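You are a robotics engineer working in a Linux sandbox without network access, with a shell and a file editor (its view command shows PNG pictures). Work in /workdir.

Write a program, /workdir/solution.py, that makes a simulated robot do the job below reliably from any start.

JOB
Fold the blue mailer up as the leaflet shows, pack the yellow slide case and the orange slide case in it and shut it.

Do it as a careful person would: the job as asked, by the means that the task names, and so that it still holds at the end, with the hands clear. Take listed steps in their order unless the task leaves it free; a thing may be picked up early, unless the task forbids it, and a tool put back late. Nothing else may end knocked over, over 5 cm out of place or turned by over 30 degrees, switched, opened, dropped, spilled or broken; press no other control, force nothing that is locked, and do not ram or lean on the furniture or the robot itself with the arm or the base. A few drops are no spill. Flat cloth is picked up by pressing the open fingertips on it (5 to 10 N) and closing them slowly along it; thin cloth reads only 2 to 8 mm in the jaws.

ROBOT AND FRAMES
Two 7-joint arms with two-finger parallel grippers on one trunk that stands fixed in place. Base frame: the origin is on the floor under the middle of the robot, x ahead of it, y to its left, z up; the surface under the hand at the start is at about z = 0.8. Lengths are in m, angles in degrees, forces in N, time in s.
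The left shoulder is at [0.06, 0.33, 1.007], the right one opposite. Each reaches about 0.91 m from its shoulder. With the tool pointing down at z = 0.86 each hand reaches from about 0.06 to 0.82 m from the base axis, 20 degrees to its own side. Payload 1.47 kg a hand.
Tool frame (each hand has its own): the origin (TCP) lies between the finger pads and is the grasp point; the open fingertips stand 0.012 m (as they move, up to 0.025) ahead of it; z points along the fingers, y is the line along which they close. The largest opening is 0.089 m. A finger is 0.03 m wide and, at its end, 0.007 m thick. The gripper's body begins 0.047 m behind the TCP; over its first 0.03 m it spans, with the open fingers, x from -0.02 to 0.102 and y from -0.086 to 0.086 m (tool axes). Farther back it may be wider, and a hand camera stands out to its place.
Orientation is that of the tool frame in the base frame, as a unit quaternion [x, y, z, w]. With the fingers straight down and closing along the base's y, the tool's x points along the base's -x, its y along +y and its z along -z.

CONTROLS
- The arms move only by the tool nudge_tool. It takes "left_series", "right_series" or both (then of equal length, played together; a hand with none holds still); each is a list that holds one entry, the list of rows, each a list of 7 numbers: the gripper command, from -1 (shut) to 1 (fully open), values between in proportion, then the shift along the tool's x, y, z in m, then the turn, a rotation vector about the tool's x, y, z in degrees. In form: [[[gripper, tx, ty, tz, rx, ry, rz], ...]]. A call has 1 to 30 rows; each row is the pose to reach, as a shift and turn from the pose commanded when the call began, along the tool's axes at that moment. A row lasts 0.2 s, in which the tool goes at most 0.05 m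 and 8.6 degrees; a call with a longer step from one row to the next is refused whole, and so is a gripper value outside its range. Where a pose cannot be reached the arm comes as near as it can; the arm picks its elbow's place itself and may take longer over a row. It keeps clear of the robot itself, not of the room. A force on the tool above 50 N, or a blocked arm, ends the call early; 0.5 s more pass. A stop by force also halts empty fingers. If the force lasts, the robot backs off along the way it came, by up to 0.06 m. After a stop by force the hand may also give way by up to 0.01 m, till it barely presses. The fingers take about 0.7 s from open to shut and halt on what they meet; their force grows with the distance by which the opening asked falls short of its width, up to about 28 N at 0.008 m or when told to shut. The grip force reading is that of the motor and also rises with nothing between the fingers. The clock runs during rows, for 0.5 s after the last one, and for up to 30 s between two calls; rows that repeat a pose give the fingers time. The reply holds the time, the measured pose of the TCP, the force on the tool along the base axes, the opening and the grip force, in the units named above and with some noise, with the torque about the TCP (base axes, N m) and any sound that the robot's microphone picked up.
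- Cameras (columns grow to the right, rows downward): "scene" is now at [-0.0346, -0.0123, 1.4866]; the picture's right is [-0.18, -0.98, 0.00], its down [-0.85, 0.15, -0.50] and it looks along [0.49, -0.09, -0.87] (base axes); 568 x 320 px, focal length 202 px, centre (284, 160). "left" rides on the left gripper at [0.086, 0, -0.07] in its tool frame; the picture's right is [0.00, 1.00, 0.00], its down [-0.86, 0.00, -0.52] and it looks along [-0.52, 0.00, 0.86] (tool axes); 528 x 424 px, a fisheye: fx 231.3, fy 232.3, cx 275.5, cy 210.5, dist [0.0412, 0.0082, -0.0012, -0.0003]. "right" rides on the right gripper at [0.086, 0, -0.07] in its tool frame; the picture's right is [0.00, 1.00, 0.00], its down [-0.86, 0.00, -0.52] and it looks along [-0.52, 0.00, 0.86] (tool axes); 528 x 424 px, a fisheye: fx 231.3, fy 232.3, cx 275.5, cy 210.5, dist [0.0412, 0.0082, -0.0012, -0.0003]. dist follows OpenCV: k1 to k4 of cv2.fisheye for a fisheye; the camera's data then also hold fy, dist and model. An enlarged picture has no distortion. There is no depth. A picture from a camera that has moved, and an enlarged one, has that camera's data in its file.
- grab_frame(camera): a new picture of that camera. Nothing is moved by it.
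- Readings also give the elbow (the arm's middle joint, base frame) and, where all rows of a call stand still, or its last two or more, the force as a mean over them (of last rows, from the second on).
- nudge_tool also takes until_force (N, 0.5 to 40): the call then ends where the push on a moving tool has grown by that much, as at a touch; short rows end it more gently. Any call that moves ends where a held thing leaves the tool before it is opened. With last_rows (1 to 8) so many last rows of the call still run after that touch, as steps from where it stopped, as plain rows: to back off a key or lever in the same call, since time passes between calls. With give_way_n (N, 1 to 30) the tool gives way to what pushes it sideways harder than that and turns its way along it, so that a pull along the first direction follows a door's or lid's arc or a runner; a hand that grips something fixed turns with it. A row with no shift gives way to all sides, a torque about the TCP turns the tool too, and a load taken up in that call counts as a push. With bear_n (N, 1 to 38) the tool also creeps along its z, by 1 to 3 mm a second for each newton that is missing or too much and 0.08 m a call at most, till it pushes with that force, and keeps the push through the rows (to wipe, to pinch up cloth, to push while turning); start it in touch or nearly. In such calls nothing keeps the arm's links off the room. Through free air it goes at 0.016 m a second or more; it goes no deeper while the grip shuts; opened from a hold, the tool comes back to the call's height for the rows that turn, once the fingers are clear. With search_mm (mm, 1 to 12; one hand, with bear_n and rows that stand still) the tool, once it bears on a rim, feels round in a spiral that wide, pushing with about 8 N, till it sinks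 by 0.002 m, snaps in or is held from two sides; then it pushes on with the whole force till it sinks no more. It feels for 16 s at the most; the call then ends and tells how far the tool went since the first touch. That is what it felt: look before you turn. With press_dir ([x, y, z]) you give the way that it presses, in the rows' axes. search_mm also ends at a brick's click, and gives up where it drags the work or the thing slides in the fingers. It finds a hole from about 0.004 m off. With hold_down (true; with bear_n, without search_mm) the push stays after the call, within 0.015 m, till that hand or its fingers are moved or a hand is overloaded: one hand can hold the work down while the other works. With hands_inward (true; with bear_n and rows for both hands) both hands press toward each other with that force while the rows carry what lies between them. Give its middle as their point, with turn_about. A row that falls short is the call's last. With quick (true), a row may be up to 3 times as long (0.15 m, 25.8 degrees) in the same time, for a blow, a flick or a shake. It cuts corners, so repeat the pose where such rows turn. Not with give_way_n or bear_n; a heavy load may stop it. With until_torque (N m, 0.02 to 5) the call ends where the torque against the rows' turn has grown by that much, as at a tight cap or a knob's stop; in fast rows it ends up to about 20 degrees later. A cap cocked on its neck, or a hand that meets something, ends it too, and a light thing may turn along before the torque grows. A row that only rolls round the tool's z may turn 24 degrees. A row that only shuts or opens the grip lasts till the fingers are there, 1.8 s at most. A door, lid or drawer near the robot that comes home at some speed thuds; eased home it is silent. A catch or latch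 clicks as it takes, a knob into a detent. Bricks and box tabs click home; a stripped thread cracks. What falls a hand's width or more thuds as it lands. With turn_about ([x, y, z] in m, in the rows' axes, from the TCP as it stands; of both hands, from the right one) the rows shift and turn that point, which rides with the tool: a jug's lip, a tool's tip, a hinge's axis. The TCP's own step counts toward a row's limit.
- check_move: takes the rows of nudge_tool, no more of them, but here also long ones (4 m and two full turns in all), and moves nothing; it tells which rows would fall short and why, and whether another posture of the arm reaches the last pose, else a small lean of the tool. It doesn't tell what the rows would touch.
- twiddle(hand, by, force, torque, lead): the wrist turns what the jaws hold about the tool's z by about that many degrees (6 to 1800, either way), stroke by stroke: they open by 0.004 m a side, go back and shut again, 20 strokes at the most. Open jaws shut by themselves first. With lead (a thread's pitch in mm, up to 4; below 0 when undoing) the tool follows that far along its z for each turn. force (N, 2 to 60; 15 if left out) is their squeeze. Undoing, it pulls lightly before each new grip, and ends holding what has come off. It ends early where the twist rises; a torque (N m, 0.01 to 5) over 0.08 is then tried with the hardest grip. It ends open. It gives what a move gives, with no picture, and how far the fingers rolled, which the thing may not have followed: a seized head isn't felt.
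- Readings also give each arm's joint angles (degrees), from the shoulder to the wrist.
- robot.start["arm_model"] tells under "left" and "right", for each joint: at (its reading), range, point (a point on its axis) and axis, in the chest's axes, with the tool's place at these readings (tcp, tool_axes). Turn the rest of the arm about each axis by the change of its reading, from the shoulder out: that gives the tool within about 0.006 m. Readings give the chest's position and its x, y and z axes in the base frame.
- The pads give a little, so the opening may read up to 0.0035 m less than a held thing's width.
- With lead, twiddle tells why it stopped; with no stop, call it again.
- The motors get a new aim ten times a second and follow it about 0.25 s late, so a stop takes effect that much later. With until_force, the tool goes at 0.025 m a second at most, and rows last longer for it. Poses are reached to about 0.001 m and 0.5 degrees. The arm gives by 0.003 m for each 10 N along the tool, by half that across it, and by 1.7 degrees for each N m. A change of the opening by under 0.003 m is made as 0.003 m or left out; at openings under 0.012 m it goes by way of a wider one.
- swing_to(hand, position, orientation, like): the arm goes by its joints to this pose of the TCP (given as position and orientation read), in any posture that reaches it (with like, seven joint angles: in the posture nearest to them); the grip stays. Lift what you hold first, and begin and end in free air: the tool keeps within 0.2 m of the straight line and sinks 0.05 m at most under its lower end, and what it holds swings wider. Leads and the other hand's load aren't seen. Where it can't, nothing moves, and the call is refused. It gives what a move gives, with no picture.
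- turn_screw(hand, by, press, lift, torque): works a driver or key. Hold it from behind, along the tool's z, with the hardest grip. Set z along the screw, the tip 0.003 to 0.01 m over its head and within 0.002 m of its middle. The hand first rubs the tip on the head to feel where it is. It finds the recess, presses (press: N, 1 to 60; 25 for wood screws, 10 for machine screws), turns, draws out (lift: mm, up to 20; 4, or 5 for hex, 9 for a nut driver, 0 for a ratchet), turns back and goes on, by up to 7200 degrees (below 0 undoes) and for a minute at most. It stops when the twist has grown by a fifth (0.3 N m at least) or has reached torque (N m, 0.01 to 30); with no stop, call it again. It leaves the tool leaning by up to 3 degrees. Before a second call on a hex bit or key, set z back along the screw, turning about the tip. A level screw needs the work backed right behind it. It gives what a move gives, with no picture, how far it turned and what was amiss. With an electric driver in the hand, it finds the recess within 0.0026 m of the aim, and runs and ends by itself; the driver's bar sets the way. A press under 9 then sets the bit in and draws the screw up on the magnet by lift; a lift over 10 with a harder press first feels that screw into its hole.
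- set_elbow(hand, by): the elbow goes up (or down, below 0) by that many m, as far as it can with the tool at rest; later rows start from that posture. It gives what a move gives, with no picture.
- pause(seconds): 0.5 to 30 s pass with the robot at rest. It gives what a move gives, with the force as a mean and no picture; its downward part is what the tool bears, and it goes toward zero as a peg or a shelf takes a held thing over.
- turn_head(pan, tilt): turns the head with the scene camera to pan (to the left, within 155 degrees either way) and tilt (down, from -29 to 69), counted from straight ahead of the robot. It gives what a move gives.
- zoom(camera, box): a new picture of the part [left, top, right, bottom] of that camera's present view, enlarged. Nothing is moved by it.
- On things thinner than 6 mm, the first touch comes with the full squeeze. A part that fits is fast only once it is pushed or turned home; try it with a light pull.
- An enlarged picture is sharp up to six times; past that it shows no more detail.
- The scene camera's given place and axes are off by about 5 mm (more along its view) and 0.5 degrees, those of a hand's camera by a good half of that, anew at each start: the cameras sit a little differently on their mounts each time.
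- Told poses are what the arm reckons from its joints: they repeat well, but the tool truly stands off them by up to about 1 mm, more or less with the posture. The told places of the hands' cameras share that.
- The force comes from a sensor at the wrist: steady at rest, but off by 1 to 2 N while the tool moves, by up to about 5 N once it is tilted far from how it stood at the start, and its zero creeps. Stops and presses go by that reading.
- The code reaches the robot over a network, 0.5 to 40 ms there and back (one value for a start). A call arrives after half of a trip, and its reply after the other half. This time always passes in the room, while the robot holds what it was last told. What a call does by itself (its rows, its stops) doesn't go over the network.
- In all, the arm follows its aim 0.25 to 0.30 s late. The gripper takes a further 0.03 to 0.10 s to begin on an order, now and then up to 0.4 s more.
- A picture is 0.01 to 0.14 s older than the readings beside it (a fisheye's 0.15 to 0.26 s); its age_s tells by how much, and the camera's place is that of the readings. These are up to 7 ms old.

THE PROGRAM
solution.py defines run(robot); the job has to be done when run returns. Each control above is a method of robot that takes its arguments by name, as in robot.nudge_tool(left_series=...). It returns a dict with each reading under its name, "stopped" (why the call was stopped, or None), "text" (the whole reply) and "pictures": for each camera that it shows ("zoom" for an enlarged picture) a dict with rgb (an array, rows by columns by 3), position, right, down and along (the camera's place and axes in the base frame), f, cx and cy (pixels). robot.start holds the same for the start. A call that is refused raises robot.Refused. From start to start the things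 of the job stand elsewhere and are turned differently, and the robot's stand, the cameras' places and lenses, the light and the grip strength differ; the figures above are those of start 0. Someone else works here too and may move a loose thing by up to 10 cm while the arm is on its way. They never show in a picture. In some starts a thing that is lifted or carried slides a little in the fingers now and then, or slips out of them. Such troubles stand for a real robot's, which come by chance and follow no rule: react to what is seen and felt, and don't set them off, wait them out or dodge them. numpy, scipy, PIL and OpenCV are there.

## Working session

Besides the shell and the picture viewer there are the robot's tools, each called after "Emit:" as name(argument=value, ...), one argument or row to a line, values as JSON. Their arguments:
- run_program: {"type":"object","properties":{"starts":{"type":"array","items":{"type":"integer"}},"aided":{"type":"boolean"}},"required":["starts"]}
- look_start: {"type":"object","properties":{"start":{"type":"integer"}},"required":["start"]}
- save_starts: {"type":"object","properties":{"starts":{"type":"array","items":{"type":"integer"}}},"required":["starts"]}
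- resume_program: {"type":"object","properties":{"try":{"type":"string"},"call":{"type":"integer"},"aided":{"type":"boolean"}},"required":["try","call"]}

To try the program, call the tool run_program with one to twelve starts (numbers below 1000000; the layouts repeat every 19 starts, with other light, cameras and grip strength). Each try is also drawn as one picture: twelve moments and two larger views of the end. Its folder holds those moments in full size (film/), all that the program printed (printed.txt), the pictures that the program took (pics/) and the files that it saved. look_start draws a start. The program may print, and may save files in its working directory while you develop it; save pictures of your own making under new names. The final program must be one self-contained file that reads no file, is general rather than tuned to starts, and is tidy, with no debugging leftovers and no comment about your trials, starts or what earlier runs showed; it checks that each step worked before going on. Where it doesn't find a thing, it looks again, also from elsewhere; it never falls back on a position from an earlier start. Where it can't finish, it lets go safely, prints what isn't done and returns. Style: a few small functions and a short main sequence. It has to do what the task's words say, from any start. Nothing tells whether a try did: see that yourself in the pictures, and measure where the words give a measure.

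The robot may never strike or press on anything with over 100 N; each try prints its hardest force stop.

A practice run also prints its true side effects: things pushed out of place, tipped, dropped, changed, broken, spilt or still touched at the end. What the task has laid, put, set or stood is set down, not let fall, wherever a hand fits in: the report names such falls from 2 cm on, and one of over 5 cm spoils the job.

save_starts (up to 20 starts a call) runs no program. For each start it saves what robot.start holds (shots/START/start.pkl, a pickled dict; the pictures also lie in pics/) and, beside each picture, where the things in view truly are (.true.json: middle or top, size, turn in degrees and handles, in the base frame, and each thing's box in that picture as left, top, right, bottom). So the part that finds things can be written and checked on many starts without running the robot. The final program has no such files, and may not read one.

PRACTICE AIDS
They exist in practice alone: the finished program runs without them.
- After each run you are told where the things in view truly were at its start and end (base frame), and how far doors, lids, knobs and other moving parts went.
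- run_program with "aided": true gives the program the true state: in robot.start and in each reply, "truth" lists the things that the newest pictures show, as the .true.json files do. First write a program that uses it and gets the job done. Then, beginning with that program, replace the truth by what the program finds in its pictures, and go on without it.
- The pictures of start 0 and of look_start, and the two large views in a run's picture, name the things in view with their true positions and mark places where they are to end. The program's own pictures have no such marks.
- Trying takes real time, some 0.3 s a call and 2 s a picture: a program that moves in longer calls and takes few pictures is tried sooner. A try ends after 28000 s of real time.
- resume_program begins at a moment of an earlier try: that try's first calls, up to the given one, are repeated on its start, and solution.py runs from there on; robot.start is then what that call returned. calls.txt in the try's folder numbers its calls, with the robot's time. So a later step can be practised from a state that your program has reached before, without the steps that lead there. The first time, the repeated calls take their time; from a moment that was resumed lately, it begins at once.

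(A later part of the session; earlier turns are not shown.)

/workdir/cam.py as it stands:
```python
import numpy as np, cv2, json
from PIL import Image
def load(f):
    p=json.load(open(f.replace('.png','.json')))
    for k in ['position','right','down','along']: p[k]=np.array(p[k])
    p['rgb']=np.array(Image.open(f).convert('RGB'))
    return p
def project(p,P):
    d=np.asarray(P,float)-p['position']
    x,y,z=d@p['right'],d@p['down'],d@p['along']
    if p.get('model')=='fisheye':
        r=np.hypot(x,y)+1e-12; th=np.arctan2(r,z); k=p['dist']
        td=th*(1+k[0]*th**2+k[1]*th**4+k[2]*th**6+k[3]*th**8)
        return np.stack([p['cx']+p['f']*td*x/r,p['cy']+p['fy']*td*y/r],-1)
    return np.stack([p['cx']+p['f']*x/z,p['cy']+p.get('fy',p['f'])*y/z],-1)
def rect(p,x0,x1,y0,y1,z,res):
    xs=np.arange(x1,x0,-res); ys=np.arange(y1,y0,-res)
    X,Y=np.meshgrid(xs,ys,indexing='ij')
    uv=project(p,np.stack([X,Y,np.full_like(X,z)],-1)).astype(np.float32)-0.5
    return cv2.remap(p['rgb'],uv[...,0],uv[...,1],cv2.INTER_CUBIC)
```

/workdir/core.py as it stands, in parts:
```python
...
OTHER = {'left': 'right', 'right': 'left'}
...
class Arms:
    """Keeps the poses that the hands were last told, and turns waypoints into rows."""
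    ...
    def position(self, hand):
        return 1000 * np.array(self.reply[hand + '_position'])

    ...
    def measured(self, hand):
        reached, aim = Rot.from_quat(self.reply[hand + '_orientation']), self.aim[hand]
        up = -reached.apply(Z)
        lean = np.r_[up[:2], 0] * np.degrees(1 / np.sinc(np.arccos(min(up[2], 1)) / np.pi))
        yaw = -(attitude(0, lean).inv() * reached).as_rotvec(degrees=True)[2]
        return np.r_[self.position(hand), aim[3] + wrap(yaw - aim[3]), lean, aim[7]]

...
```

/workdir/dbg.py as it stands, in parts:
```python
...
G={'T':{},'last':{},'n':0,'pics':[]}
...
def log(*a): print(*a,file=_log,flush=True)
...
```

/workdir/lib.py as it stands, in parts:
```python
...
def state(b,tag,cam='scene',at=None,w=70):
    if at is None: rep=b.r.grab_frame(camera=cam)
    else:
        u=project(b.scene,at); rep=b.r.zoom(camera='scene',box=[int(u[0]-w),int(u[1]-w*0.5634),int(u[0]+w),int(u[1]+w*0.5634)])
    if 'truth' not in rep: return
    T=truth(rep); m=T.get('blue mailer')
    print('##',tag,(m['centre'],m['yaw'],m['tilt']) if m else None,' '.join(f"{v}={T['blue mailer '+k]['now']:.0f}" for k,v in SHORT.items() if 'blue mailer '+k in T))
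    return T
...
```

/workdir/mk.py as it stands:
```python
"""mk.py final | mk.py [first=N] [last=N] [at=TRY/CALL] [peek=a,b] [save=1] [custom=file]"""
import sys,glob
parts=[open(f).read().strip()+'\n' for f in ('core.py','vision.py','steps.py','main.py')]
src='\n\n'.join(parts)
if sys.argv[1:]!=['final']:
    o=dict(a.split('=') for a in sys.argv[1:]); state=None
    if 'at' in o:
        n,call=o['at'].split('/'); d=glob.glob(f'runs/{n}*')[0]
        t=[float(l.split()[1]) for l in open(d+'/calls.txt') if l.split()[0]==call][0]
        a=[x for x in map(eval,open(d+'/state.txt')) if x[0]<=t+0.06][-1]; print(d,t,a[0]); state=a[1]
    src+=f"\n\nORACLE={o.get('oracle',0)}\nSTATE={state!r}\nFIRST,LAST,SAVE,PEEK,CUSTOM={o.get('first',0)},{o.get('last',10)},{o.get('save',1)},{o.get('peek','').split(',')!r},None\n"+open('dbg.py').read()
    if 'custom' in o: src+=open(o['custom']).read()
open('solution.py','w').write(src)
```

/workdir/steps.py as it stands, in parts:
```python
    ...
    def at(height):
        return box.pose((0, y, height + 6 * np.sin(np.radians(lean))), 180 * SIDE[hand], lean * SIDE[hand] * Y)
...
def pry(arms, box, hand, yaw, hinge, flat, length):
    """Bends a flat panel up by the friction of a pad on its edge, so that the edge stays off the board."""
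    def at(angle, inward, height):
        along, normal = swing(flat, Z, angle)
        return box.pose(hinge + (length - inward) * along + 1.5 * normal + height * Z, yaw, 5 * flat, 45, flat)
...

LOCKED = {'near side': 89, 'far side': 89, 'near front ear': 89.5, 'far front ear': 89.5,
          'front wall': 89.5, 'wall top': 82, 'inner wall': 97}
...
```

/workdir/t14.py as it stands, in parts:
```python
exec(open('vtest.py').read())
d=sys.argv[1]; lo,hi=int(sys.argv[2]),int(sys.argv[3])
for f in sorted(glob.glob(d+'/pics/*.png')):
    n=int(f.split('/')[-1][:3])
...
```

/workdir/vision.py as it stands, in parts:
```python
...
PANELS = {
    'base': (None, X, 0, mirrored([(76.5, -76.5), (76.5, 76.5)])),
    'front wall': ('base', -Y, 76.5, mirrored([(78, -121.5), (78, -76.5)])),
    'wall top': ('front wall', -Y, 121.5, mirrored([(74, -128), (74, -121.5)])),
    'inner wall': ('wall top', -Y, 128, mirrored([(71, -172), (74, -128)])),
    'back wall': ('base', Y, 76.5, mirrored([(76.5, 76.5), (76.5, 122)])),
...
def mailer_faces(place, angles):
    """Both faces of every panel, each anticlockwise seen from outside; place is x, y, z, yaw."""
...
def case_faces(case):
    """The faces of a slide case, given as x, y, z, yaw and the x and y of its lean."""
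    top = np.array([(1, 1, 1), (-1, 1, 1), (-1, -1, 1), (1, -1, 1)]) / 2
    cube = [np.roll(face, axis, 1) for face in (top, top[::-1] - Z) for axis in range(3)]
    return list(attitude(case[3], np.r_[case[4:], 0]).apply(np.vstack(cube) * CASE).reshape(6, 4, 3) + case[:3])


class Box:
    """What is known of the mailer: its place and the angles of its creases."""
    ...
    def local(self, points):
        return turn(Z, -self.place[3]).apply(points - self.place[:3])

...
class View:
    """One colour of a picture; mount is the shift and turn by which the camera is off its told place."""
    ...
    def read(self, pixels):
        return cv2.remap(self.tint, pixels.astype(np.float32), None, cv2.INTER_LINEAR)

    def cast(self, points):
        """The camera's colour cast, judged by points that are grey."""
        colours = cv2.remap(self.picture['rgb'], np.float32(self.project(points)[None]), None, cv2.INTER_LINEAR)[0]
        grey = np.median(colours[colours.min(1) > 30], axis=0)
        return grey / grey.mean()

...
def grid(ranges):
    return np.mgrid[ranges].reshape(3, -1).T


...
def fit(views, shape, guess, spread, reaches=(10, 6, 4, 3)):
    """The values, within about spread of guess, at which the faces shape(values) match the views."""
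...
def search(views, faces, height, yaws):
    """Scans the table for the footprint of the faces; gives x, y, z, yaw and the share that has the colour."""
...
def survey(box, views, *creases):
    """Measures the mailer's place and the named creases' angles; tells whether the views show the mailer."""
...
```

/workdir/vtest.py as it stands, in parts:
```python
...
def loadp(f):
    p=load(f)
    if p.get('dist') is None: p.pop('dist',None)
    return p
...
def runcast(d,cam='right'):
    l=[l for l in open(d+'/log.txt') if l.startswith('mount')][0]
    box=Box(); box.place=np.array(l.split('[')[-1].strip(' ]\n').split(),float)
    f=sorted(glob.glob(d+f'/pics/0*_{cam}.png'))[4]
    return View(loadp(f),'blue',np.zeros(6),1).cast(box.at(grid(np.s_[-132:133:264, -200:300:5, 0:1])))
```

```bash
cd /workdir && cat > recon.py <<'E'
"""recon.py RUNDIR PIC [angles dict] -> writes RUNDIR/state.txt (for mk.py at=) with mounts, casts and the box surveyed in PIC"""
exec(open('vtest.py').read())
d=sys.argv[1]; fs=sorted(glob.glob(d+'/pics/*.png'))
fs=[f for f in fs if not f.split('/')[-1].startswith('000')]
mount={c:np.zeros(6) for c in ('left','right','scene')}
cam=lambda f:f.split('_')[-1][:-4]
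V=[View(loadp(f),'blue',mount[cam(f)],np.ones(3)) for f in fs[:9]]
print([f[-14:] for f in fs[:9]])
place,share=search(V[:3],mailer_faces(np.zeros(4),{}),815,range(-30,31,3)); V=V[:2]+V[3:]
def shape(v):
    mount['left'][:],mount['right'][:]=v[4:10],v[10:]; return mailer_faces(v[:4],{})
spread=np.r_[10,10,10,3,np.tile(np.repeat((3,0.3),3),2)]
v=fit(V,shape,np.r_[place,np.zeros(12)],spread,(20,12,6,3)); v[2]=814.5; spread[2]=0; v[4:]=0
v=fit(V,shape,v,spread,(14,8,4,3)); shape(v); box=Box(); box.place=v[:4]
board=box.at(grid(np.s_[-132:133:264, -200:300:5, 0:1])); cast={'scene':np.ones(3),**{h:w.cast(board) for h,w in zip(OTHER,V[-2:])}}
print(v.round(2),cast)
src=open('steps.py').read(); exec(src[src.index('LOCKED ='):src.index('SPRUNG')])
box.angles.update(eval(sys.argv[3]))
for n in sys.argv[2].split(','):
    f=glob.glob(f'{d}/pics/{n}_*.png')[0]; c=cam(f)
    print(n,survey(box,[View(loadp(f),'blue',mount[c],cast[c])]),box.place.round(1))
open(d+'/state.txt','w').write(repr((0,dict(mount={h:m.tolist() for h,m in mount.items()},cast={h:m.tolist() for h,m in cast.items()},place=box.place.tolist(),angles={k:float(a) for k,a in box.angles.items()})))+'\n')
open(d+'/log.txt','w').write(f'mount {v[:4].round(1)}\n')
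E
python recon.py runs/053_start171 284,312,340,250,261 "{**LOCKED,'near back ear':85,'far back ear':85}"
cat > exp.py <<'E'
def _x(arms,box):
    log(arms.reply['text'][:1500])
    _,flat,crease,corners=PANELS['near wing']
    pry(arms,box,'left',270,crease*flat+(0,226,1.5),flat,36.5)
    log(arms.reply['text'][:1500])
CUSTOM=[('x',_x)]
_mv=Arms.move
def _m2(self,ways,*a,**k):
    ok=_mv(self,ways,*a,**k); log('       J',*[self.reply[h+'_joint angles'] for h in ways],(self.measured('left')-self.aim['left']).round(1),G['box'].local(self.position('left')).round(1)); return ok
Arms.move=_m2
E
python mk.py at=053_start171/225 custom=exp.py save=0 peek=pry
```

```text
['s/001_left.png', '/002_right.png', '/003_scene.png', 's/006_left.png', '/007_right.png', 's/011_left.png', '/012_right.png', 's/016_left.png', '/017_right.png']
[ 3.3018e+02  1.8440e+01  8.1450e+02 -9.0000e-02 -6.0000e-02 -1.2300e+00
 -4.4200e+00  1.4000e-01 -1.3000e-01 -2.0000e-02  2.5900e+00  3.6300e+00
 -3.0000e+00  1.4000e-01  3.2000e-01 -1.2000e-01] {'scene': array([1., 1., 1.]), 'left': array([1.        , 1.01190476, 0.98809524]), 'right': array([1.02731092, 0.99579832, 0.97689076])}
284 True [331.6  18.6 814.5  -1.2]
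312 True [331.8  18.7 814.5  -1.2]
340 True [331.8  18.9 814.5  -1.2]
250 True [331.5  18.3 814.5  -1.1]
261 True [331.8  18.9 814.5  -1.1]
runs/053_start171 393.5 0
```

Emit:
resume_program(
  try="053_start171",
  call=225,
  aided=true,
)

```text
start 171: the program ran to its end; ended at 417 s after 15 calls; force stops 1, the hardest at 50 N; side effects: slide mailer lid is still touched; picture: runs/054_start171/film.png
truly, at the start (base frame, m): blue mailer middle [0.33, 0.018, 0.816], turned 0.0 degrees; yellow slide case middle [0.262, -0.24, 0.824], turned 0.0 degrees; blue mailer inside top [0.33, 0.02, 0.818], turned 0.0 degrees; orange slide case middle [0.395, -0.299, 0.823], turned 24.0 degrees; mailer leaflet middle [0.58, 0.045, 0.933], turned -90.0 degrees; booklet middle [0.55, -0.41, 0.803], turned -97.0 degrees; booklet middle [0.55, -0.41, 0.801], turned -86.0 degrees; blue mailer right side middle [0.429, 0.018, 0.816], turned to -0.0 degrees (shut 90.0, open 0.0); blue mailer right back ear middle [0.429, 0.117, 0.816], turned to 0.0 degrees (shut 90.0, open 0.0); blue mailer right front ear middle [0.429, -0.083, 0.816], turned to -0.0 degrees (shut 90.0, open 0.0); packing board middle [0.33, 0.045, 0.807], turned -90.0 degrees; box tag middle [0.55, -0.56, 0.8], turned -86.0 degrees; blue mailer back wall middle [0.33, 0.118, 0.816], turned to -0.0 degrees (shut 90.0, open 0.0); blue mailer front wall middle [0.33, -0.081, 0.816], turned to -0.0 degrees (shut 90.0, open 0.0); blue mailer inner wall middle [0.33, -0.132, 0.816], turned to 0.0 degrees (shut 90.0, open 0.0); blue mailer wall top middle [0.33, -0.107, 0.816], turned to 0.0 degrees (shut 90.0, open 0.0)
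truly, at the end (base frame, m): blue mailer middle [0.332, 0.019, 0.816], turned -1.0 degrees; yellow slide case middle [0.262, -0.24, 0.824], turned 0.0 degrees; blue mailer inside top [0.332, 0.021, 0.818], turned -1.0 degrees; orange slide case middle [0.396, -0.303, 0.822], turned 23.0 degrees; blue mailer lid middle [0.335, 0.213, 0.816], turned to 0.0 degrees (shut 90.0, open 0.0); blue mailer back wall middle [0.333, 0.119, 0.816], turned to -0.0 degrees (shut 90.0, open 0.0); blue mailer left back ear middle [0.281, 0.096, 0.839], turned to 84.6 degrees (shut 90.0, open 0.0); blue mailer right back ear middle [0.385, 0.094, 0.839], turned to 85.3 degrees (shut 90.0, open 0.0); blue mailer right lid wing middle [0.424, 0.214, 0.817], turned to 0.1 degrees (shut 90.0, open 0.0); blue mailer left lid wing middle [0.246, 0.217, 0.817], turned to 0.1 degrees (shut 90.0, open 0.0); blue mailer lid flap middle [0.337, 0.302, 0.816], turned to 0.0 degrees (shut 90.0, open 0.0); packing board middle [0.33, 0.045, 0.807], turned -90.0 degrees; blue mailer right side middle [0.409, 0.018, 0.839], turned to 88.8 degrees (shut 90.0, open 0.0); blue mailer left side middle [0.255, 0.021, 0.839], turned to 88.8 degrees (shut 90.0, open 0.0); blue mailer inner wall middle [0.33, -0.05, 0.84], turned to 98.1 degrees (shut 90.0, open 0.0); blue mailer wall top middle [0.33, -0.054, 0.862], turned to 80.9 degrees (shut 90.0, open 0.0)
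truly, parts that move: blue mailer right side turns from 90 (shut) to 0 (open) degrees: -0 at the start, -0 to 143.2 on the way, 88.8 at the end; blue mailer right back ear turns from 90 (shut) to 0 (open) degrees: 0 at the start, -20.1 to 149.2 on the way, 85.3 at the end; blue mailer right front ear turns from 90 (shut) to 0 (open) degrees: -0 at the start, -20.2 to 147.5 on the way, 90.9 at the end; blue mailer back wall turns from 90 (shut) to 0 (open) degrees: -0 at the start, -0 to 1.3 on the way, -0 at the end; blue mailer front wall turns from 90 (shut) to 0 (open) degrees: -0 at the start, -0 to 90.7 on the way, 90.6 at the end; blue mailer inner wall turns from 90 (shut) to 0 (open) degrees: 0 at the start, 0 to 112.2 on the way, 98.1 at the end; blue mailer wall top turns from 90 (shut) to 0 (open) degrees: 0 at the start, 0 to 98.4 on the way, 80.9 at the end; blue mailer right lid wing turns from 90 (shut) to 0 (open) degrees: 0 at the start, 0 to 0.1 on the way, 0.1 at the end
all done 417.1
```

```bash
cd /workdir && cut -c1-260 runs/054_start171/log.txt
```

```text
== x 393.5 [  8 -37  -4 152  -3  64  95] [ 27  22  34 127  28   8  31]
taken
    399.4 _m2 l e=62.7,36.7,0.0 F=-0.3,0.1,0.0 g=30.7/0  [-86.4, -108.1, 44.2, 149.9, 58.9, 126.6, 175.5]
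       J [-86.4, -108.1, 44.2, 149.9, 58.9, 126.6, 175.5] [ 62.7  36.7   0.  145.5   2.9  -0.1   0.    0. ] [-33.2 263.8 135. ]
    401.0 _m2 l e=47.9,28.1,101.2 F=-0.3,0.2,0.1 g=44.7/0  [-76.7, -104.4, 44.4, 152.7, 55.9, 121.1, 145.4]
       J [-76.7, -104.4, 44.4, 152.7, 55.9, 121.1, 145.4] [ 47.9  28.1 101.2 109.5   2.6  -0.    0.    0. ] [-47.8 255.  134.7]
    402.1 _m2 l e=48.2,27.4,106.7 F=-0.2,0.1,0.0 g=44.7/0  [-77.7, -106.6, 44.8, 153.1, 57.1, 122.8, 144.9]
       J [-77.7, -106.6, 44.8, 153.1, 57.1, 122.8, 144.9] [ 48.2  27.4 106.7 109.7   2.5  -0.2   0.    0. ] [-47.5 254.3 129.7]
    403.1 _m2 l e=35.7,27.6,103.5 F=-0.1,0.2,-0.1 g=44.7/0  [-77.8, -106.6, 44.8, 153.1, 57.1, 122.8, 144.9]
       J [-77.8, -106.6, 44.8, 153.1, 57.1, 122.8, 144.9] [ 35.7  27.6 103.5 109.7   2.5  -0.2   0.    0. ] [-47.5 254.3 129.8]
    404.1 _m2 l e=31.7,27.7,103.5 F=0.0,0.0,0.0 g=44.7/0  [-77.8, -106.6, 44.8, 153.1, 57.1, 122.8, 144.9]
       J [-77.8, -106.6, 44.8, 153.1, 57.1, 122.8, 144.9] [ 31.7  27.7 103.5 109.7   2.5  -0.2   0.    0. ] [-47.5 254.3 129.8]
    405.0 _m2 l e=27.7,27.8,103.5 F=-0.1,0.1,0.1 g=44.7/0  [-77.8, -106.6, 44.8, 153.1, 57.1, 122.8, 144.9]
       J [-77.8, -106.6, 44.8, 153.1, 57.1, 122.8, 144.9] [ 27.7  27.8 103.5 109.7   2.5  -0.2   0.    0. ] [-47.5 254.3 129.8]
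    407.0 _m2 l e=18.0,35.8,102.7 F=0.1,0.0,-0.1 g=44.7/0  [-78.0, -102.3, 42.3, 151.7, 53.2, 120.5, 144.0]
       J [-78.0, -102.3, 42.3, 151.7, 53.2, 120.5, 144.0] [ 18.   35.8 102.7 109.7   2.4  -0.1   0.    0. ] [-50.8 262.1 146.6]
    408.8 _m2 l e=53.4,8.6,105.2 F=0.0,-0.1,0.0 g=44.7/0  [-77.3, -106.8, 44.2, 150.5, 58.0, 124.6, 147.9]
       J [-77.3, -106.8, 44.2, 150.5, 58.0, 124.6, 147.9] [ 53.4   8.6 105.2 109.7   2.6  -0.1   0.    0. ] [-41.9 235.6 136.7]
    409.9 _m2 l e=54.1,7.9,104.9 F=0.0,0.0,0.0 g=44.7/0  [-76.4, -108.1, 45.6, 151.6, 59.5, 124.5, 148.5]
       J [-76.4, -108.1, 45.6, 151.6, 59.5, 124.5, 148.5] [ 54.1   7.9 104.9 109.7   2.5  -0.2   0.    0. ] [-41.2 234.9 127.9]
    411.5 _m2 l e=38.1,20.3,103.8 F=0.0,0.0,0.1 g=44.7/0  [-77.2, -106.8, 45.0, 152.4, 57.8, 123.3, 146.3]
       J [-77.2, -106.8, 45.0, 152.4, 57.8, 123.3, 146.3] [ 38.1  20.3 103.8 109.7   2.6  -0.    0.    0. ] [-45.  247.  130.1]
    412.4 _m2 l e=32.6,23.8,104.3 F=0.0,0.1,0.1 g=44.7/0  [-77.3, -106.5, 44.8, 152.8, 57.3, 122.9, 145.7]
       J [-77.3, -106.5, 44.8, 152.8, 57.3, 122.9, 145.7] [ 32.6  23.8 104.3 109.6   2.5  -0.2   0.    0. ] [-46.5 250.4 130.6]
    413.4 _m2 l e=27.6,28.0,103.2 F=-0.1,0.0,-0.1 g=44.7/0  [-77.5, -106.3, 44.9, 153.2, 57.0, 122.4, 145.0]
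       J [-77.5, -106.3, 44.9, 153.2, 57.0, 122.4, 145.0] [ 27.6  28.  103.2 109.7   2.5  -0.2   0.    0. ] [-47.6 254.5 129.5]
    415.4 _m2 l e=17.7,36.3,103.2 F=-0.1,0.0,0.1 g=44.7/0  [-78.2, -102.2, 42.2, 151.7, 53.2, 120.6, 143.8]
       J [-78.2, -102.2, 42.2, 151.7, 53.2, 120.6, 143.8] [ 17.7  36.3 103.2 109.6   2.5  -0.2   0.    0. ] [-51.1 262.6 147.1]
    417.1 _m2 l e=54.0,8.5,105.7 F=0.0,0.1,0.2 g=44.7/0  [-77.5, -106.9, 44.1, 150.3, 58.1, 124.8, 147.8]
       J [-77.5, -106.9, 44.1, 150.3, 58.1, 124.8, 147.8] [ 54.    8.5 105.7 109.7   2.5  -0.2   0.    0. ] [-41.3 235.5 137.2]
t: 417.1
left_position: [0.2949, 0.2551, 0.9517]
left_orientation: [-0.162, 0.987, -0.003, 0.022]
left_force: [-0.3, 0.3, 0.3]
left_ft_torque: [-0.03, -0.03, 0.0]
left_finger_gap: 0.0447
left_grip_force: 0.1
left_joint angles: [-77.5, -106.9, 44.1, 150.3, 58.1, 124.8, 147.8]
left_elbow: [0.0329, 0.038, 0.9579]
right_position: [0.3343, 0.1741, 0.8395]
right_orientation: [0.962, -0.006, 0.009, -0.272]
right_force: [-0.5, -0.4, 29.7]
right_ft_torque: [0.21, 0.13, 0.02]
right_finger_gap: 0.0
right_grip_force: 20.7
right_joint angles: [27.4, 22.0, 34.5, 127.4, 27.8, 7.4, 30.8]
right_elbow: [0.1789, -0.235, 1.2631]
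left joints allow a turn about the tool's z of: [0.0, -30.0]
chest position: [-0.0004, -0.0001, 1.0068]
chest axes: [[1.0, 0.0, 0.0003], [0.0, 1.0, 0.0002], [-0.0003, -0.0002, 1.0]]
head pan, tilt: [-13.5, 59.5]
stops so far: 1, the hardest at 50 N
all done 417.1
```

```bash
cd /workdir && sed -i "s/    log(arms.reply\['text'\]\[:1500\])/    arms.aim['left'][3]=wrap(arms.aim['left'][3]-270)+270/" exp.py && python mk.py at=053_start171/225 custom=exp.py save=0 peek=pry
```

```text
runs/053_start171 393.5 0
```

Emit:
resume_program(
  try="053_start171",
  call=225,
  aided=true,
)

```text
start 171: the program ran to its end; ended at 405 s after 7 calls; force stops 0; side effects: slide mailer lid is still touched; picture: runs/055_start171/film.png
truly, at the start (base frame, m): blue mailer middle [0.33, 0.018, 0.816], turned 0.0 degrees; yellow slide case middle [0.262, -0.24, 0.824], turned 0.0 degrees; blue mailer inside top [0.33, 0.02, 0.818], turned 0.0 degrees; orange slide case middle [0.395, -0.299, 0.823], turned 24.0 degrees; mailer leaflet middle [0.58, 0.045, 0.933], turned -90.0 degrees; booklet middle [0.55, -0.41, 0.803], turned -97.0 degrees; booklet middle [0.55, -0.41, 0.801], turned -86.0 degrees; blue mailer right side middle [0.429, 0.018, 0.816], turned to -0.0 degrees (shut 90.0, open 0.0); blue mailer right back ear middle [0.429, 0.117, 0.816], turned to 0.0 degrees (shut 90.0, open 0.0); blue mailer right front ear middle [0.429, -0.083, 0.816], turned to -0.0 degrees (shut 90.0, open 0.0); packing board middle [0.33, 0.045, 0.807], turned -90.0 degrees; box tag middle [0.55, -0.56, 0.8], turned -86.0 degrees; blue mailer back wall middle [0.33, 0.118, 0.816], turned to -0.0 degrees (shut 90.0, open 0.0); blue mailer front wall middle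 [0.33, -0.081, 0.816], turned to -0.0 degrees (shut 90.0, open 0.0); blue mailer inner wall middle [0.33, -0.132, 0.816], turned to 0.0 degrees (shut 90.0, open 0.0); blue mailer wall top middle [0.33, -0.107, 0.816], turned to 0.0 degrees (shut 90.0, open 0.0)
truly, at the end (base frame, m): blue mailer middle [0.331, 0.02, 0.817], turned -2.0 degrees; yellow slide case middle [0.262, -0.24, 0.824], turned 0.0 degrees; blue mailer inside top [0.331, 0.021, 0.818], turned -2.0 degrees; orange slide case middle [0.396, -0.303, 0.822], turned 23.0 degrees; blue mailer left lid wing middle [0.248, 0.218, 0.82], turned to 11.7 degrees (shut 90.0, open 0.0); blue mailer lid middle [0.336, 0.213, 0.816], turned to 0.1 degrees (shut 90.0, open 0.0); blue mailer back wall middle [0.334, 0.119, 0.816], turned to -0.0 degrees (shut 90.0, open 0.0); blue mailer left back ear middle [0.282, 0.097, 0.839], turned to 84.6 degrees (shut 90.0, open 0.0); blue mailer right back ear middle [0.385, 0.093, 0.839], turned to 85.4 degrees (shut 90.0, open 0.0); blue mailer right lid wing middle [0.426, 0.213, 0.816], turned to 0.1 degrees (shut 90.0, open 0.0); blue mailer lid flap middle [0.339, 0.302, 0.816], turned to 0.0 degrees (shut 90.0, open 0.0); packing board middle [0.33, 0.045, 0.807], turned -90.0 degrees; blue mailer right side middle [0.408, 0.017, 0.839], turned to 88.8 degrees (shut 90.0, open 0.0); blue mailer left side middle [0.254, 0.022, 0.839], turned to 88.8 degrees (shut 90.0, open 0.0); blue mailer inner wall middle [0.329, -0.05, 0.84], turned to 98.1 degrees (shut 90.0, open 0.0); blue mailer wall top middle [0.329, -0.054, 0.862], turned to 80.9 degrees (shut 90.0, open 0.0)
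truly, parts that move: blue mailer right side turns from 90 (shut) to 0 (open) degrees: -0 at the start, -0 to 88.8 on the way, 88.8 at the end; blue mailer right back ear turns from 90 (shut) to 0 (open) degrees: 0 at the start, 0 to 85.4 on the way, 85.4 at the end; blue mailer right front ear turns from 90 (shut) to 0 (open) degrees: -0 at the start, -0 to -0 on the way, -0 at the end; blue mailer back wall turns from 90 (shut) to 0 (open) degrees: -0 at the start, -0 to -0 on the way, -0 at the end; blue mailer front wall turns from 90 (shut) to 0 (open) degrees: -0 at the start, -0 to -0 on the way, -0 at the end; blue mailer inner wall turns from 90 (shut) to 0 (open) degrees: 0 at the start, 0 to 98.1 on the way, 98.1 at the end; blue mailer wall top turns from 90 (shut) to 0 (open) degrees: 0 at the start, 0 to 80.9 on the way, 80.9 at the end; blue mailer lid turns from 90 (shut) to 0 (open) degrees: 0 at the start, 0 to 0.1 on the way, 0.1 at the end
all done 404.8
```

```bash
cd /workdir && cut -c1-200 runs/055_start171/log.txt
```

```text
== x 393.5 [  8 -37  -4 152  -3  64  95] [ 27  22  34 127  28   8  31]
    395.3 _m2 l e=0.6,0.4,0.3 F=-0.5,0.2,-0.2 g=45.2/0 
       J [16.0, -66.5, 8.9, 166.0, 6.5, 75.8, 107.6] [ 0.6  0.4  0.3  0.2  0.1 -0.3  0.   0. ] [-94.6 226.4 135.3]
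    397.1 _m2 l e=-0.1,-0.3,0.6 F=-0.3,0.1,0.2 g=45.2/0 
       J [18.9, -61.0, 12.3, 181.0, 10.3, 55.6, 108.8] [-0.1 -0.3  0.6  0.2  0.2 -0.3  0.   0. ] [-95.3 225.7  34.1]
    398.7 _m2 l e=0.5,-0.0,3.2 F=-3.9,2.9,7.9 g=46.0/3 
       J [44.8, -61.5, -27.4, 180.4, -31.2, 58.0, 135.9] [ 0.5 -0.   3.2  0.   0.5 -0.1  0.   0. ] [-94.7 226.   26.2]
    400.3 _m2 l e=-3.6,-0.3,0.7 F=-12.5,-1.2,7.5 g=47.5/7 
       J [45.2, -57.0, -28.6, 178.6, -31.3, 55.5, 135.1] [-3.6 -0.3  0.7  0.1  1.3 -0.1  0.   0. ] [-86.3 225.6  25.7]
    401.0 _m2 l e=-4.6,-0.3,0.6 F=-14.3,-1.1,8.7 g=48.0/8 
       J [45.3, -56.6, -28.8, 178.5, -31.3, 55.4, 135.0] [-4.6 -0.3  0.6  0.1  1.4 -0.1  0.   0. ] [-86.  225.6  25.6]
    403.0 _m2 l e=-5.1,0.7,-1.8 F=-14.4,0.3,3.8 g=48.0/8 
       J [46.3, -57.2, -27.2, 175.1, -29.1, 59.3, 134.1] [-5.1  0.7 -1.8 -0.1  1.3 -0.4  0.   0. ] [-77.8 226.6  45.8]
    404.8 _m2 l e=0.2,0.4,0.2 F=-0.2,0.1,-0.1 g=45.2/0 
       J [44.6, -62.9, -25.7, 180.1, -29.8, 59.5, 135.7] [ 0.2  0.4  0.2  0.2  0.1 -0.2  0.   0. ] [-95.  226.4  31.7]
all done 404.8
```

```bash
cd /workdir; python - <<'E'
import pickle,json,numpy as np
s=pickle.load(open('shots/0/start.pkl','rb'))
print(s['arm_model']['left'])
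for n in range(19):
    t=json.load(open(f'shots/{n}/pics/000_scene.true.json')); t=t['things'] if isinstance(t,dict) else t
    T={a['name']:a for a in t}
    L=T.get('mailer leaflet'); m=T['blue mailer']; b=T.get('packing board')
    print(n,m['centre'][:2],L and (round(L['centre'][0]-m['centre'][0],3),L['size']), b and b['size'])
print(L)
E
```

```text
{'at': [36.69, -10.17, 2.2, 102.6, 0.38, 87.59, -141.11], 'range': [[-175.0, 175.0], [-116.0, 118.0], [-175.0, 175.0], [-3.0, 181.0], [-175.0, 175.0], [-95.0, 178.0], [-175.0, 175.0]], 'point': [[0.06, 0.33, 0.0], [0.06, 0.33, 0.0], [0.0185, 0.3609, 0.2884], [0.0587, 0.3284, 0.2977], [0.3275, 0.1113, 0.3605], [0.3275, 0.1113, 0.3605], [0.3866, 0.0637, 0.2635]], 'axis': [[0.0, 0.0, -1.0], [0.5975, 0.8019, 0.0], [0.1416, -0.1055, -0.9843], [0.6274, 0.7787, 0.0068], [-0.7781, 0.6266, 0.0425], [0.6272, 0.7788, 0.0001], [0.0003, -0.0003, 1.0]], 'slides': [False, False, False, False, False, False, False], 'tcp': [0.3866, 0.0638, 0.1137], 'tool_axes': [[-1.0, -0.0008, 0.0003], [-0.0008, 1.0, 0.0003], [-0.0003, 0.0003, -1.0]]}
0 [0.33, 0.018] (0.25, [0.42, 0.193, 0.265]) [0.68, 0.29, 0.015]
1 [0.317, 0.115] (0.263, [0.42, 0.193, 0.265]) [0.68, 0.29, 0.015]
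2 [0.473, 0.166] None [0.68, 0.29, 0.015]
3 [0.369, 0.098] None [0.68, 0.29, 0.015]
4 [0.38, 0.168] (0.25, [0.42, 0.193, 0.265]) [0.68, 0.29, 0.015]
5 [0.32, 0.051] (0.26, [0.42, 0.193, 0.265]) [0.68, 0.29, 0.015]
6 [0.38, 0.218] (0.25, [0.42, 0.193, 0.265]) [0.68, 0.29, 0.015]
7 [0.33, 0.068] (0.25, [0.42, 0.193, 0.265]) [0.68, 0.29, 0.015]
8 [0.38, 0.118] None [0.68, 0.29, 0.015]
9 [0.38, 0.168] (0.25, [0.42, 0.193, 0.265]) [0.68, 0.29, 0.015]
10 [0.372, 0.156] None [0.68, 0.29, 0.015]
11 [0.326, 0.126] None [0.68, 0.29, 0.015]
12 [0.38, 0.168] None [0.68, 0.29, 0.015]
13 [0.43, 0.068] None [0.68, 0.29, 0.015]
14 [0.32, 0.041] (0.26, [0.42, 0.193, 0.265]) [0.68, 0.29, 0.015]
15 [0.33, 0.118] (0.265, [0.42, 0.193, 0.265]) [0.68, 0.29, 0.015]
16 [0.372, 0.158] (0.258, [0.42, 0.193, 0.265]) [0.68, 0.29, 0.015]
17 [0.319, 0.107] (0.261, [0.42, 0.193, 0.265]) [0.68, 0.29, 0.015]
18 [0.48, 0.168] None [0.68, 0.29, 0.015]
None
```

```bash
cd /workdir && grep -A6 -E " (drag|make_room) r" runs/0[345]*/log.txt | cut -c6-150 | grep -v press | head -60; cat > exp.py <<'E'
def _x(arms,box):
    log(arms.reply['text'][:700]); log(box.local(arms.position('left')))
CUSTOM=[('x',_x)]
E
python mk.py at=053_start171/228 custom=exp.py save=0
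```

```text
033_start8/log.txt:    37.0 make_room r e=2.2,-1.8,3.1 F=0.3,-4.4,7.5 g=0.0/19 
033_start8/log.txt-    38.2 ease_off r e=-0.1,-0.4,0.2 F=0.1,-0.1,0.0 g=0.0/19 
033_start8/log.txt-   sv4 t=44 [209] [ 0.8 -0.  -0.3]  0.1s
033_start8/log.txt-== fold the sides up 43.6
033_start8/log.txt-   sv5 t=49 [233] [ 0.5 -0.7 -0.3]  0.1s

037_start27/log.txt:    41.8 make_room r e=2.0,-1.3,3.9 F=-0.1,-3.9,7.2 g=0.0/23 
037_start27/log.txt-    43.0 ease_off r e=-0.1,0.0,-0.2 F=-0.1,0.0,-0.1 g=0.0/23 
037_start27/log.txt-   sv4 t=49 [103] [ 0.1 -0.  -0.1]  0.2s
037_start27/log.txt-== fold the sides up 48.6 [ -2 -28  12 146   6  62  95] [ 47   3   1 116   0  61 138]
037_start27/log.txt-   sv5 t=54 [120] [ 0.2 -0.9 -0.1]  0.2s

042_start65/log.txt:    49.5 make_room r e=1.7,-2.5,3.6 F=-0.8,-6.1,10.5 g=0.0/22 
042_start65/log.txt-    50.6 ease_off r e=-0.7,-0.4,-0.6 F=-0.1,0.0,-0.1 g=0.0/22 
042_start65/log.txt-   sv4 t=59 [105, 117] [-0.6 -0.4 -0.1]   3.6s
042_start65/log.txt-== fold the sides up 58.7 [ -8 -29  18 146   9  62  93] [ 52  12 -10 105   2  63 131]
042_start65/log.txt-   sv5 t=67 [127] [-0.5 -1.  -0. ]   3.0s
runs/053_start171 401.0 0
```

Emit:
resume_program(
  try="053_start171",
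  call=228,
)

```text
start 171: the program ran to its end; ended at 401 s after 0 calls; force stops 0; side effects: slide mailer lid is still touched; picture: runs/056_start171/film.png
truly, at the start (base frame, m): blue mailer middle [0.33, 0.018, 0.816], turned 0.0 degrees; yellow slide case middle [0.262, -0.24, 0.824], turned 0.0 degrees; blue mailer inside top [0.33, 0.02, 0.818], turned 0.0 degrees; orange slide case middle [0.395, -0.299, 0.823], turned 24.0 degrees; mailer leaflet middle [0.58, 0.045, 0.933], turned -90.0 degrees; booklet middle [0.55, -0.41, 0.803], turned -97.0 degrees; booklet middle [0.55, -0.41, 0.801], turned -86.0 degrees; blue mailer right side middle [0.429, 0.018, 0.816], turned to -0.0 degrees (shut 90.0, open 0.0); blue mailer right back ear middle [0.429, 0.117, 0.816], turned to 0.0 degrees (shut 90.0, open 0.0); blue mailer right front ear middle [0.429, -0.083, 0.816], turned to -0.0 degrees (shut 90.0, open 0.0); packing board middle [0.33, 0.045, 0.807], turned -90.0 degrees; box tag middle [0.55, -0.56, 0.8], turned -86.0 degrees; blue mailer back wall middle [0.33, 0.118, 0.816], turned to -0.0 degrees (shut 90.0, open 0.0); blue mailer front wall middle [0.33, -0.081, 0.816], turned to -0.0 degrees (shut 90.0, open 0.0); blue mailer inner wall middle [0.33, -0.132, 0.816], turned to 0.0 degrees (shut 90.0, open 0.0); blue mailer wall top middle [0.33, -0.107, 0.816], turned to 0.0 degrees (shut 90.0, open 0.0)
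truly, at the end (base frame, m): blue mailer middle [0.332, 0.019, 0.816], turned -1.0 degrees; yellow slide case middle [0.262, -0.24, 0.824], turned 0.0 degrees; blue mailer inside top [0.332, 0.021, 0.818], turned -1.0 degrees; orange slide case middle [0.396, -0.303, 0.822], turned 23.0 degrees; blue mailer left lid wing middle [0.246, 0.217, 0.817], turned to 0.1 degrees (shut 90.0, open 0.0); blue mailer lid middle [0.335, 0.213, 0.816], turned to 0.0 degrees (shut 90.0, open 0.0); blue mailer back wall middle [0.333, 0.119, 0.816], turned to -0.0 degrees (shut 90.0, open 0.0); blue mailer left back ear middle [0.281, 0.096, 0.839], turned to 84.6 degrees (shut 90.0, open 0.0); blue mailer right back ear middle [0.385, 0.094, 0.839], turned to 85.4 degrees (shut 90.0, open 0.0); blue mailer right lid wing middle [0.424, 0.214, 0.816], turned to 0.1 degrees (shut 90.0, open 0.0); blue mailer lid flap middle [0.337, 0.302, 0.816], turned to 0.0 degrees (shut 90.0, open 0.0); packing board middle [0.33, 0.045, 0.807], turned -90.0 degrees; blue mailer right side middle [0.409, 0.018, 0.839], turned to 88.8 degrees (shut 90.0, open 0.0); blue mailer left side middle [0.255, 0.021, 0.839], turned to 88.8 degrees (shut 90.0, open 0.0); blue mailer inner wall middle [0.33, -0.05, 0.84], turned to 98.1 degrees (shut 90.0, open 0.0); blue mailer wall top middle [0.33, -0.054, 0.862], turned to 80.9 degrees (shut 90.0, open 0.0)
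truly, parts that move: blue mailer right side turns from 90 (shut) to 0 (open) degrees: -0 at the start, -0 to 88.8 on the way, 88.8 at the end; blue mailer right back ear turns from 90 (shut) to 0 (open) degrees: 0 at the start, 0 to 85.4 on the way, 85.4 at the end; blue mailer right front ear turns from 90 (shut) to 0 (open) degrees: -0 at the start, -0 to -0 on the way, -0 at the end; blue mailer back wall turns from 90 (shut) to 0 (open) degrees: -0 at the start, -0 to -0 on the way, -0 at the end; blue mailer front wall turns from 90 (shut) to 0 (open) degrees: -0 at the start, -0 to -0 on the way, -0 at the end; blue mailer inner wall turns from 90 (shut) to 0 (open) degrees: 0 at the start, 0 to 98.1 on the way, 98.1 at the end; blue mailer wall top turns from 90 (shut) to 0 (open) degrees: 0 at the start, 0 to 80.9 on the way, 80.9 at the end; blue mailer lid turns from 90 (shut) to 0 (open) degrees: 0 at the start, 0 to 0 on the way, 0 at the end
all done 401.0
```

```bash
cd /workdir && cut -c1-200 runs/056_start171/log.txt
```

```text
== x 401.0 [ 12 -62  23 181  22  56 101] [ 27  22  34 127  28   8  31]
t: 401.0
left_position: [0.2413, 0.2466, 0.8444]
left_orientation: [0.712, 0.701, 0.032, 0.03]
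left_force: [-0.5, 0.1, 0.0]
left_ft_torque: [-0.01, -0.07, 0.0]
left_finger_gap: 0.0452
left_grip_force: 0.1
left_joint angles: [11.9, -62.3, 23.3, 181.1, 22.2, 56.3, 101.1]
left_elbow: [-0.176, 0.358, 1.1859]
left hand out of reach, approached as far as the arm can: row 2 (row 2: the arm would meet the robot's body; short by 0.004 m and 0.0 degrees)
right_position: [0.3341, 0.1737, 0.8397]
right_orientation: [0.962, -0.006, 0.009, -0.272]
right_force: [-0.6, -0.7, 29.7]
right_ft_torque: [0.21, 0.11, 0.01]
right_finger_gap: 0.0
right_grip_force: 20.5
right_joint angles: [27.3, 22.0, 34.5, 127.4, 2
[-94.76640755 225.97789967  29.9       ]
all done 401.0
```

```bash
cd /workdir; cat > t15.py <<'E'
exec(open('vtest.py').read())
import os
def tool(p):
    ty=np.array(p['right']); tz=0.86*np.array(p['along'])-0.52*np.array(p['down']); tz/=np.linalg.norm(tz); tx=np.cross(ty,tz)
    return 1000*np.array(p['position'])-86*tx+70*tz,tx
def cast_of(d):
    fs=[f for f in sorted(glob.glob(d+'/pics/*.png')) if not f.split('/')[-1].startswith('000')]
    V=[View(loadp(f),'blue',np.zeros(6),np.ones(3)) for f in fs[:9]]
    place,_=search(V[:3],mailer_faces(np.zeros(4),{}),815,range(-6,7,3)); box=Box(); box.place=place
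    return V[-1].cast(box.at(grid(np.s_[-132:133:264, -200:300:5, 0:1])))
for d in sorted(glob.glob('runs/053*')+glob.glob('runs/047*')):
    cast=cast_of(d); out=[]
    for f in sorted(glob.glob(d+'/pics/[2-5]*_right.png')):
        p=loadp(f); tcp,tx=tool(p)
        if abs(tcp[2]-910)<1.6 and abs(tx[1])<0.15:
            yaw=np.degrees(np.arctan2(tx[1],tx[0]))
            r=[(*search([View(p,c,np.zeros(6),cast)],case_faces(np.zeros(6)),896,[yaw])[::-1],c) for c in ('yellow','orange')]
            sh,h,c=min(r,key=lambda r:np.linalg.norm(r[1][:2]-tcp[:2])-100*r[0])
            out.append(f"{f.split('/')[-1][:3]}{c[0]} {sh:.2f} {(h[:3]-tcp)@tx:.0f},{(h[:3]-tcp)@np.cross(Z,tx):.0f}")
    print(d[5:],*out,sep=' | ')
E
python t15.py
```

```text
047_start111 | 314y 0.87 -1,1 | 342o 0.93 -0,-1
047_start112 | 321y 0.88 1,-4 | 348o 0.84 -11,-2
047_start113 | 328y 0.92 -5,-1 | 356o 0.85 -3,-0
047_start114 | 333y 0.93 -1,-2 | 360o 0.85 -1,-1
047_start115
047_start116 | 330y 0.93 3,3 | 357o 0.85 3,4
047_start117 | 315y 0.89 5,-4 | 343o 0.91 5,-5
047_start118 | 319y 0.79 -12,0 | 346o 0.83 -2,-0
047_start119 | 337y 0.84 3,3 | 365o 0.80 -9,3
047_start120 | 354y 0.83 2,-4 | 399o 0.84 2,-2
047_start121 | 323y 0.90 4,1 | 350o 0.90 -1,1
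047_start122 | 333y 0.88 -4,1 | 360o 0.86 5,-3
053_start163 | 325y 0.90 -6,2 | 353o 0.90 2,-1
053_start165 | 324y 0.90 -1,-2 | 352o 0.93 -2,-1
053_start166 | 326y 0.94 66,-2 | 427y 0.81 0,-5 | 482y 0.81 2,-4
053_start167 | 351y 0.80 3,-0 | 378o 0.91 -5,-1
053_start168 | 322y 0.83 0,-2 | 350o 0.77 -1,-1
053_start169 | 333y 0.92 -3,1 | 361o 0.88 -7,1
053_start170 | 328y 0.89 -2,0 | 356o 0.88 1,-2
053_start171
053_start172 | 336y 0.90 -6,2 | 363o 0.93 -1,1
053_start173 | 351y 0.83 1,-2 | 396o 0.83 2,-3
053_start176 | 328y 0.87 4,-3 | 356o 0.84 -1,-3
053_start178 | 351y 0.88 -2,-2 | 378o 0.90 -2,-3
```

```bash
cd /workdir && grep -h -E " (pick|place) r " runs/0[345][0-9]*/log.txt | awk '{print $2}' | sort | uniq -c; grep -E "left the tool|thud" runs/0[345]*/log.txt | cut -c6-170 | grep -v -E "lower_lid|fold|roll" | head -30
```

```text
    402 pick
    448 place
```

```bash
cd /workdir && for f in runs/0{38,39,42,52}*/log.txt; do awk -v F="${f:5:14}" '/ (pick|place) r /{g=$6; sub("g=","",g); split(g,a,"/"); s=s sprintf("%s%d ",substr($2,1,2),a[1]); if($7=="STOP") s=s "S "} /^   cs/{s=s "| "} END{print F, s}' $f; done | cut -c1-250
```

```text
038_start10/lo | pi71 pi71 pi55 pi55 pl55 pl55 pl55 pl60 pl60 | | pi71 pi71 pi54 pi54 pl54 pl55 S pl60 pl60 | | | | | | 
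038_start11/lo | | | pi72 pi72 pi55 pi55 pl55 pl55 pl55 pl60 pl60 | | pi72 pi72 pi55 pi55 pl55 pl55 S pl60 pl60 | 
038_start12/lo | pi72 pi72 pi54 pi54 pl54 pl55 pl55 S pl59 pl59 | | 
038_start14/lo | pi72 pi72 pi55 pi55 pl55 pl55 pl55 S pl60 pl60 | | pi72 pi72 pi47 pi72 | pi72 pi72 pi54 pi54 pl54 pl54 S pl60 pl60 | 
038_start16/lo | pi72 pi72 pi55 pi55 pl55 pl55 pl54 pl60 pl60 | | pi71 pi71 pi46 pi71 | pi71 pi71 pi55 pi55 pl55 pl54 S pl60 pl60 | 
038_start3/log | | pi72 pi72 pi54 pi54 pl54 pl54 pl54 pl60 pl60 | | pi72 pi73 pi49 pi72 | pi72 pi72 pi54 pi54 pl54 pl54 S pl60 pl60 | 
038_start5/log | | | pi71 pi71 pi55 pi55 pl55 pl55 pl55 pl60 pl60 | | pi72 pi72 pi55 pi55 pl55 pl55 S pl60 pl60 | | pi72 pi72 pi56 pi56 pl56 pl55 S pl60 pl60 | | pi72 pi72 pi55 pi55 pl55 pl55 S pl60 pl60 | | pi71 pi72 pi51 pi71 | pi71 pi71 pi57 pi57 
038_start7/log | pi71 pi71 pi55 pi55 pl55 pl55 pl55 S pl60 pl60 | | pi71 pi71 pi55 pi55 pl55 pl55 S pl60 pl60 | 
039_start20/lo | pi71 pi71 pi55 pi55 pl55 pl55 pl55 pl60 pl60 | | pi71 pi71 pi54 pi54 pl54 pl54 S pl60 pl60 | 
039_start21/lo | pi72 pi72 pi54 pi54 pl54 pl54 pl54 pl60 pl60 | | pi72 pi72 pi55 pi55 pl55 pl55 S pl60 pl60 | 
039_start25/lo | pi71 pi71 pi55 pi55 pl55 pl55 pl55 pl60 pl60 | | pi72 pi72 pi55 pi55 pl55 pl54 pl60 pl60 | 
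039_start28/lo 
039_start32/lo | pi71 pi71 pi54 pi54 pl54 pl54 pl54 pl60 pl60 | | pi72 pi72 pi55 pi55 pl55 pl55 S pl60 pl60 | 
039_start34/lo | pi72 pi72 pi55 pi55 pl55 pl55 pl55 pl60 pl60 | | pi72 pi72 pi54 pi46 | pi72 pi72 pi55 pi45 | pi72 pi72 pi54 pi54 pl54 pl54 pl60 pl60 | 
039_start36/lo | pi72 pi72 pi54 pi54 pl54 pl54 pl54 pl60 pl60 | | pi71 pi71 pi54 pi54 pl54 pl54 S pl60 pl60 | 
039_start38/lo | pi72 pi72 pi54 pi54 pl54 pl54 pl54 pl60 pl60 | | pi71 pi71 pi57 pi57 pl57 pl57 S pl59 pl59 | 
039_start46/lo | pi71 pi71 pi54 pi54 pl54 pl54 pl54 pl60 pl60 | | pi72 pi72 pi55 pi55 pl55 pl55 S pl60 pl60 | 
039_start56/lo | pi72 pi72 pi57 pi57 pl57 pl57 pl57 pl59 pl59 | | pi71 pi71 pi55 pi55 pl55 pl55 pl60 pl60 | 
042_start57/lo | pi71 pi71 pi54 pi54 pl54 pl54 pl54 pl54 pl60 pl60 | | pi71 pi71 pi55 pi55 pl55 pl55 pl54 S pl60 pl60 | 
042_start58/lo | pi71 pi71 pi55 pi47 | pi71 pi71 pi55 pi55 pl55 pl55 pl55 pl55 S pl59 pl59 | | pi71 pi71 pi54 pi54 pl54 pl54 pl54 S pl60 pl60 | 
042_start59/lo 
042_start60/lo | pi72 pi72 S pi72 | pi72 pi72 pi55 pi55 pl55 pl55 pl55 pl55 pl60 pl60 | | pi72 pi72 pi55 pi55 pl55 pl55 pl55 S pl60 pl60 | 
042_start61/lo | pi72 pi72 pi54 pi54 pl54 pl54 pl54 pl54 pl60 pl60 | | pi72 pi72 pi54 pi54 pl54 pl54 pl54 S pl60 pl60 | 
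042_start63/lo | pi72 pi72 pi55 pi47 | pi72 pi72 pi56 pi56 pl56 pl56 pl56 pl56 pl59 pl59 | | pi71 pi71 pi55 pi55 pl54 pl54 pl54 S pl60 pl60 | 
042_start65/lo | pi72 pi72 pi55 pi55 pl55 pl55 pl54 pl54 S pl60 pl60 | | pi72 pi72 pi55 pi55 pl55 pl55 pl55 S pl60 pl60 | 
042_start66/lo | pi71 pi71 pi55 pi55 pl55 pl55 pl55 pl55 pl60 pl60 | | pi72 pi72 pi55 pi55 pl55 pl55 pl55 pl60 pl60 | 
042_start70/lo | pi71 pi71 pi54 pi54 pl54 pl54 pl54 pl54 pl60 pl60 | | pi71 pi71 pi54 pi54 pl54 pl54 pl54 pl60 pl60 | 
042_start72/lo | pi72 pi72 pi55 pi55 pl55 pl55 pl55 pl55 pl60 pl60 | | pi72 pi72 pi54 pi54 pl54 pl54 pl54 pl60 pl60 | 
042_start74/lo | pi72 pi72 pi55 pi55 pl55 pl55 pl55 pl55 S pl60 pl60 | | pi72 pi72 pi55 pi55 pl55 pl55 pl55 S pl60 pl60 | 
042_start75/lo | pi71 pi71 pi55 pi55 pl55 pl55 pl55 pl55 pl60 pl60 | | pi71 pi71 pi54 pi47 | pi71 pi71 pi55 pi55 pl55 pl55 pl55 pl60 pl60 | 
052_start133/l 
052_start134/l | pi71 pi71 pi54 pi54 pl54 pl54 pl54 pl54 pl60 pl60 | | | pi72 pi72 pi55 pi55 pl55 pl55 pl55 pl59 pl59 | 
052_start135/l | pi72 pi72 pi55 pi55 pl55 pl55 pl55 pl55 pl60 pl60 | | pi72 pi72 pi55 pi55 pl55 pl55 pl55 S pl59 pl59 | 
052_start138/l | pi72 pi72 pi54 pi54 pl54 pl54 pl54 pl54 pl60 pl60 | | pi72 pi72 pi54 pi54 pl54 pl54 pl54 S pl60 pl60 | 
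052_start140/l | pi72 pi72 pi55 pi55 pl55 pl55 pl55 pl55 pl60 pl60 | | pi72 pi72 pi55 pi55 pl55 pl55 pl55 S pl60 pl60 | 
052_start142/l | pi72 pi72 pi55 pi55 pl55 pl55 pl55 pl55 pl60 pl60 | | pi72 pi72 pi55 pi55 pl55 pl55 pl55 S pl60 pl60 | 
052_start144/l | pi71 pi71 pi54 pi54 pl54 pl54 pl54 pl54 S pl60 pl60 | | pi71 pi71 pi55 pi55 pl55 pl55 pl55 S pl60 pl60 | 
052_start146/l | pi72 pi72 S pi72 | pi72 pi72 pi54 pi54 pl54 pl54 pl54 pl54 pl59 pl59 | | pi72 pi72 pi55 pi55 pl55 pl55 pl55 S pl60 pl60 | 
052_start147/l | pi71 pi71 pi55 pi55 pl54 pl54 pl54 pl54 pl60 pl60 | | pi72 pi72 pi54 pi54 pl54 pl54 pl54 S pl60 pl60 | 
052_start148/l | pi71 pi71 pi55 pi55 pl55 pl55 pl55 pl55 pl60 pl60 | | pi72 pi72 pi54 pi54 pl46 | pi71 pi71 pi55 pi55 pl55 pl55 pl55 S pl59 pl59 | 
052_start150/l | pi72 pi72 pi55 pi55 pl55 pl55 pl55 pl55 pl59 pl59 | | pi72 pi72 pi54 pi54 pl54 pl54 pl54 S pl59 pl59 | 
052_start153/l | pi71 pi72 pi55 pi55 pl55 pl55 pl55 pl55 pl59 pl59 | | pi72 pi72 pi55 pi55 pl55 pl55 pl55 pl54 S pl60 pl60 | | | | | | | 
```

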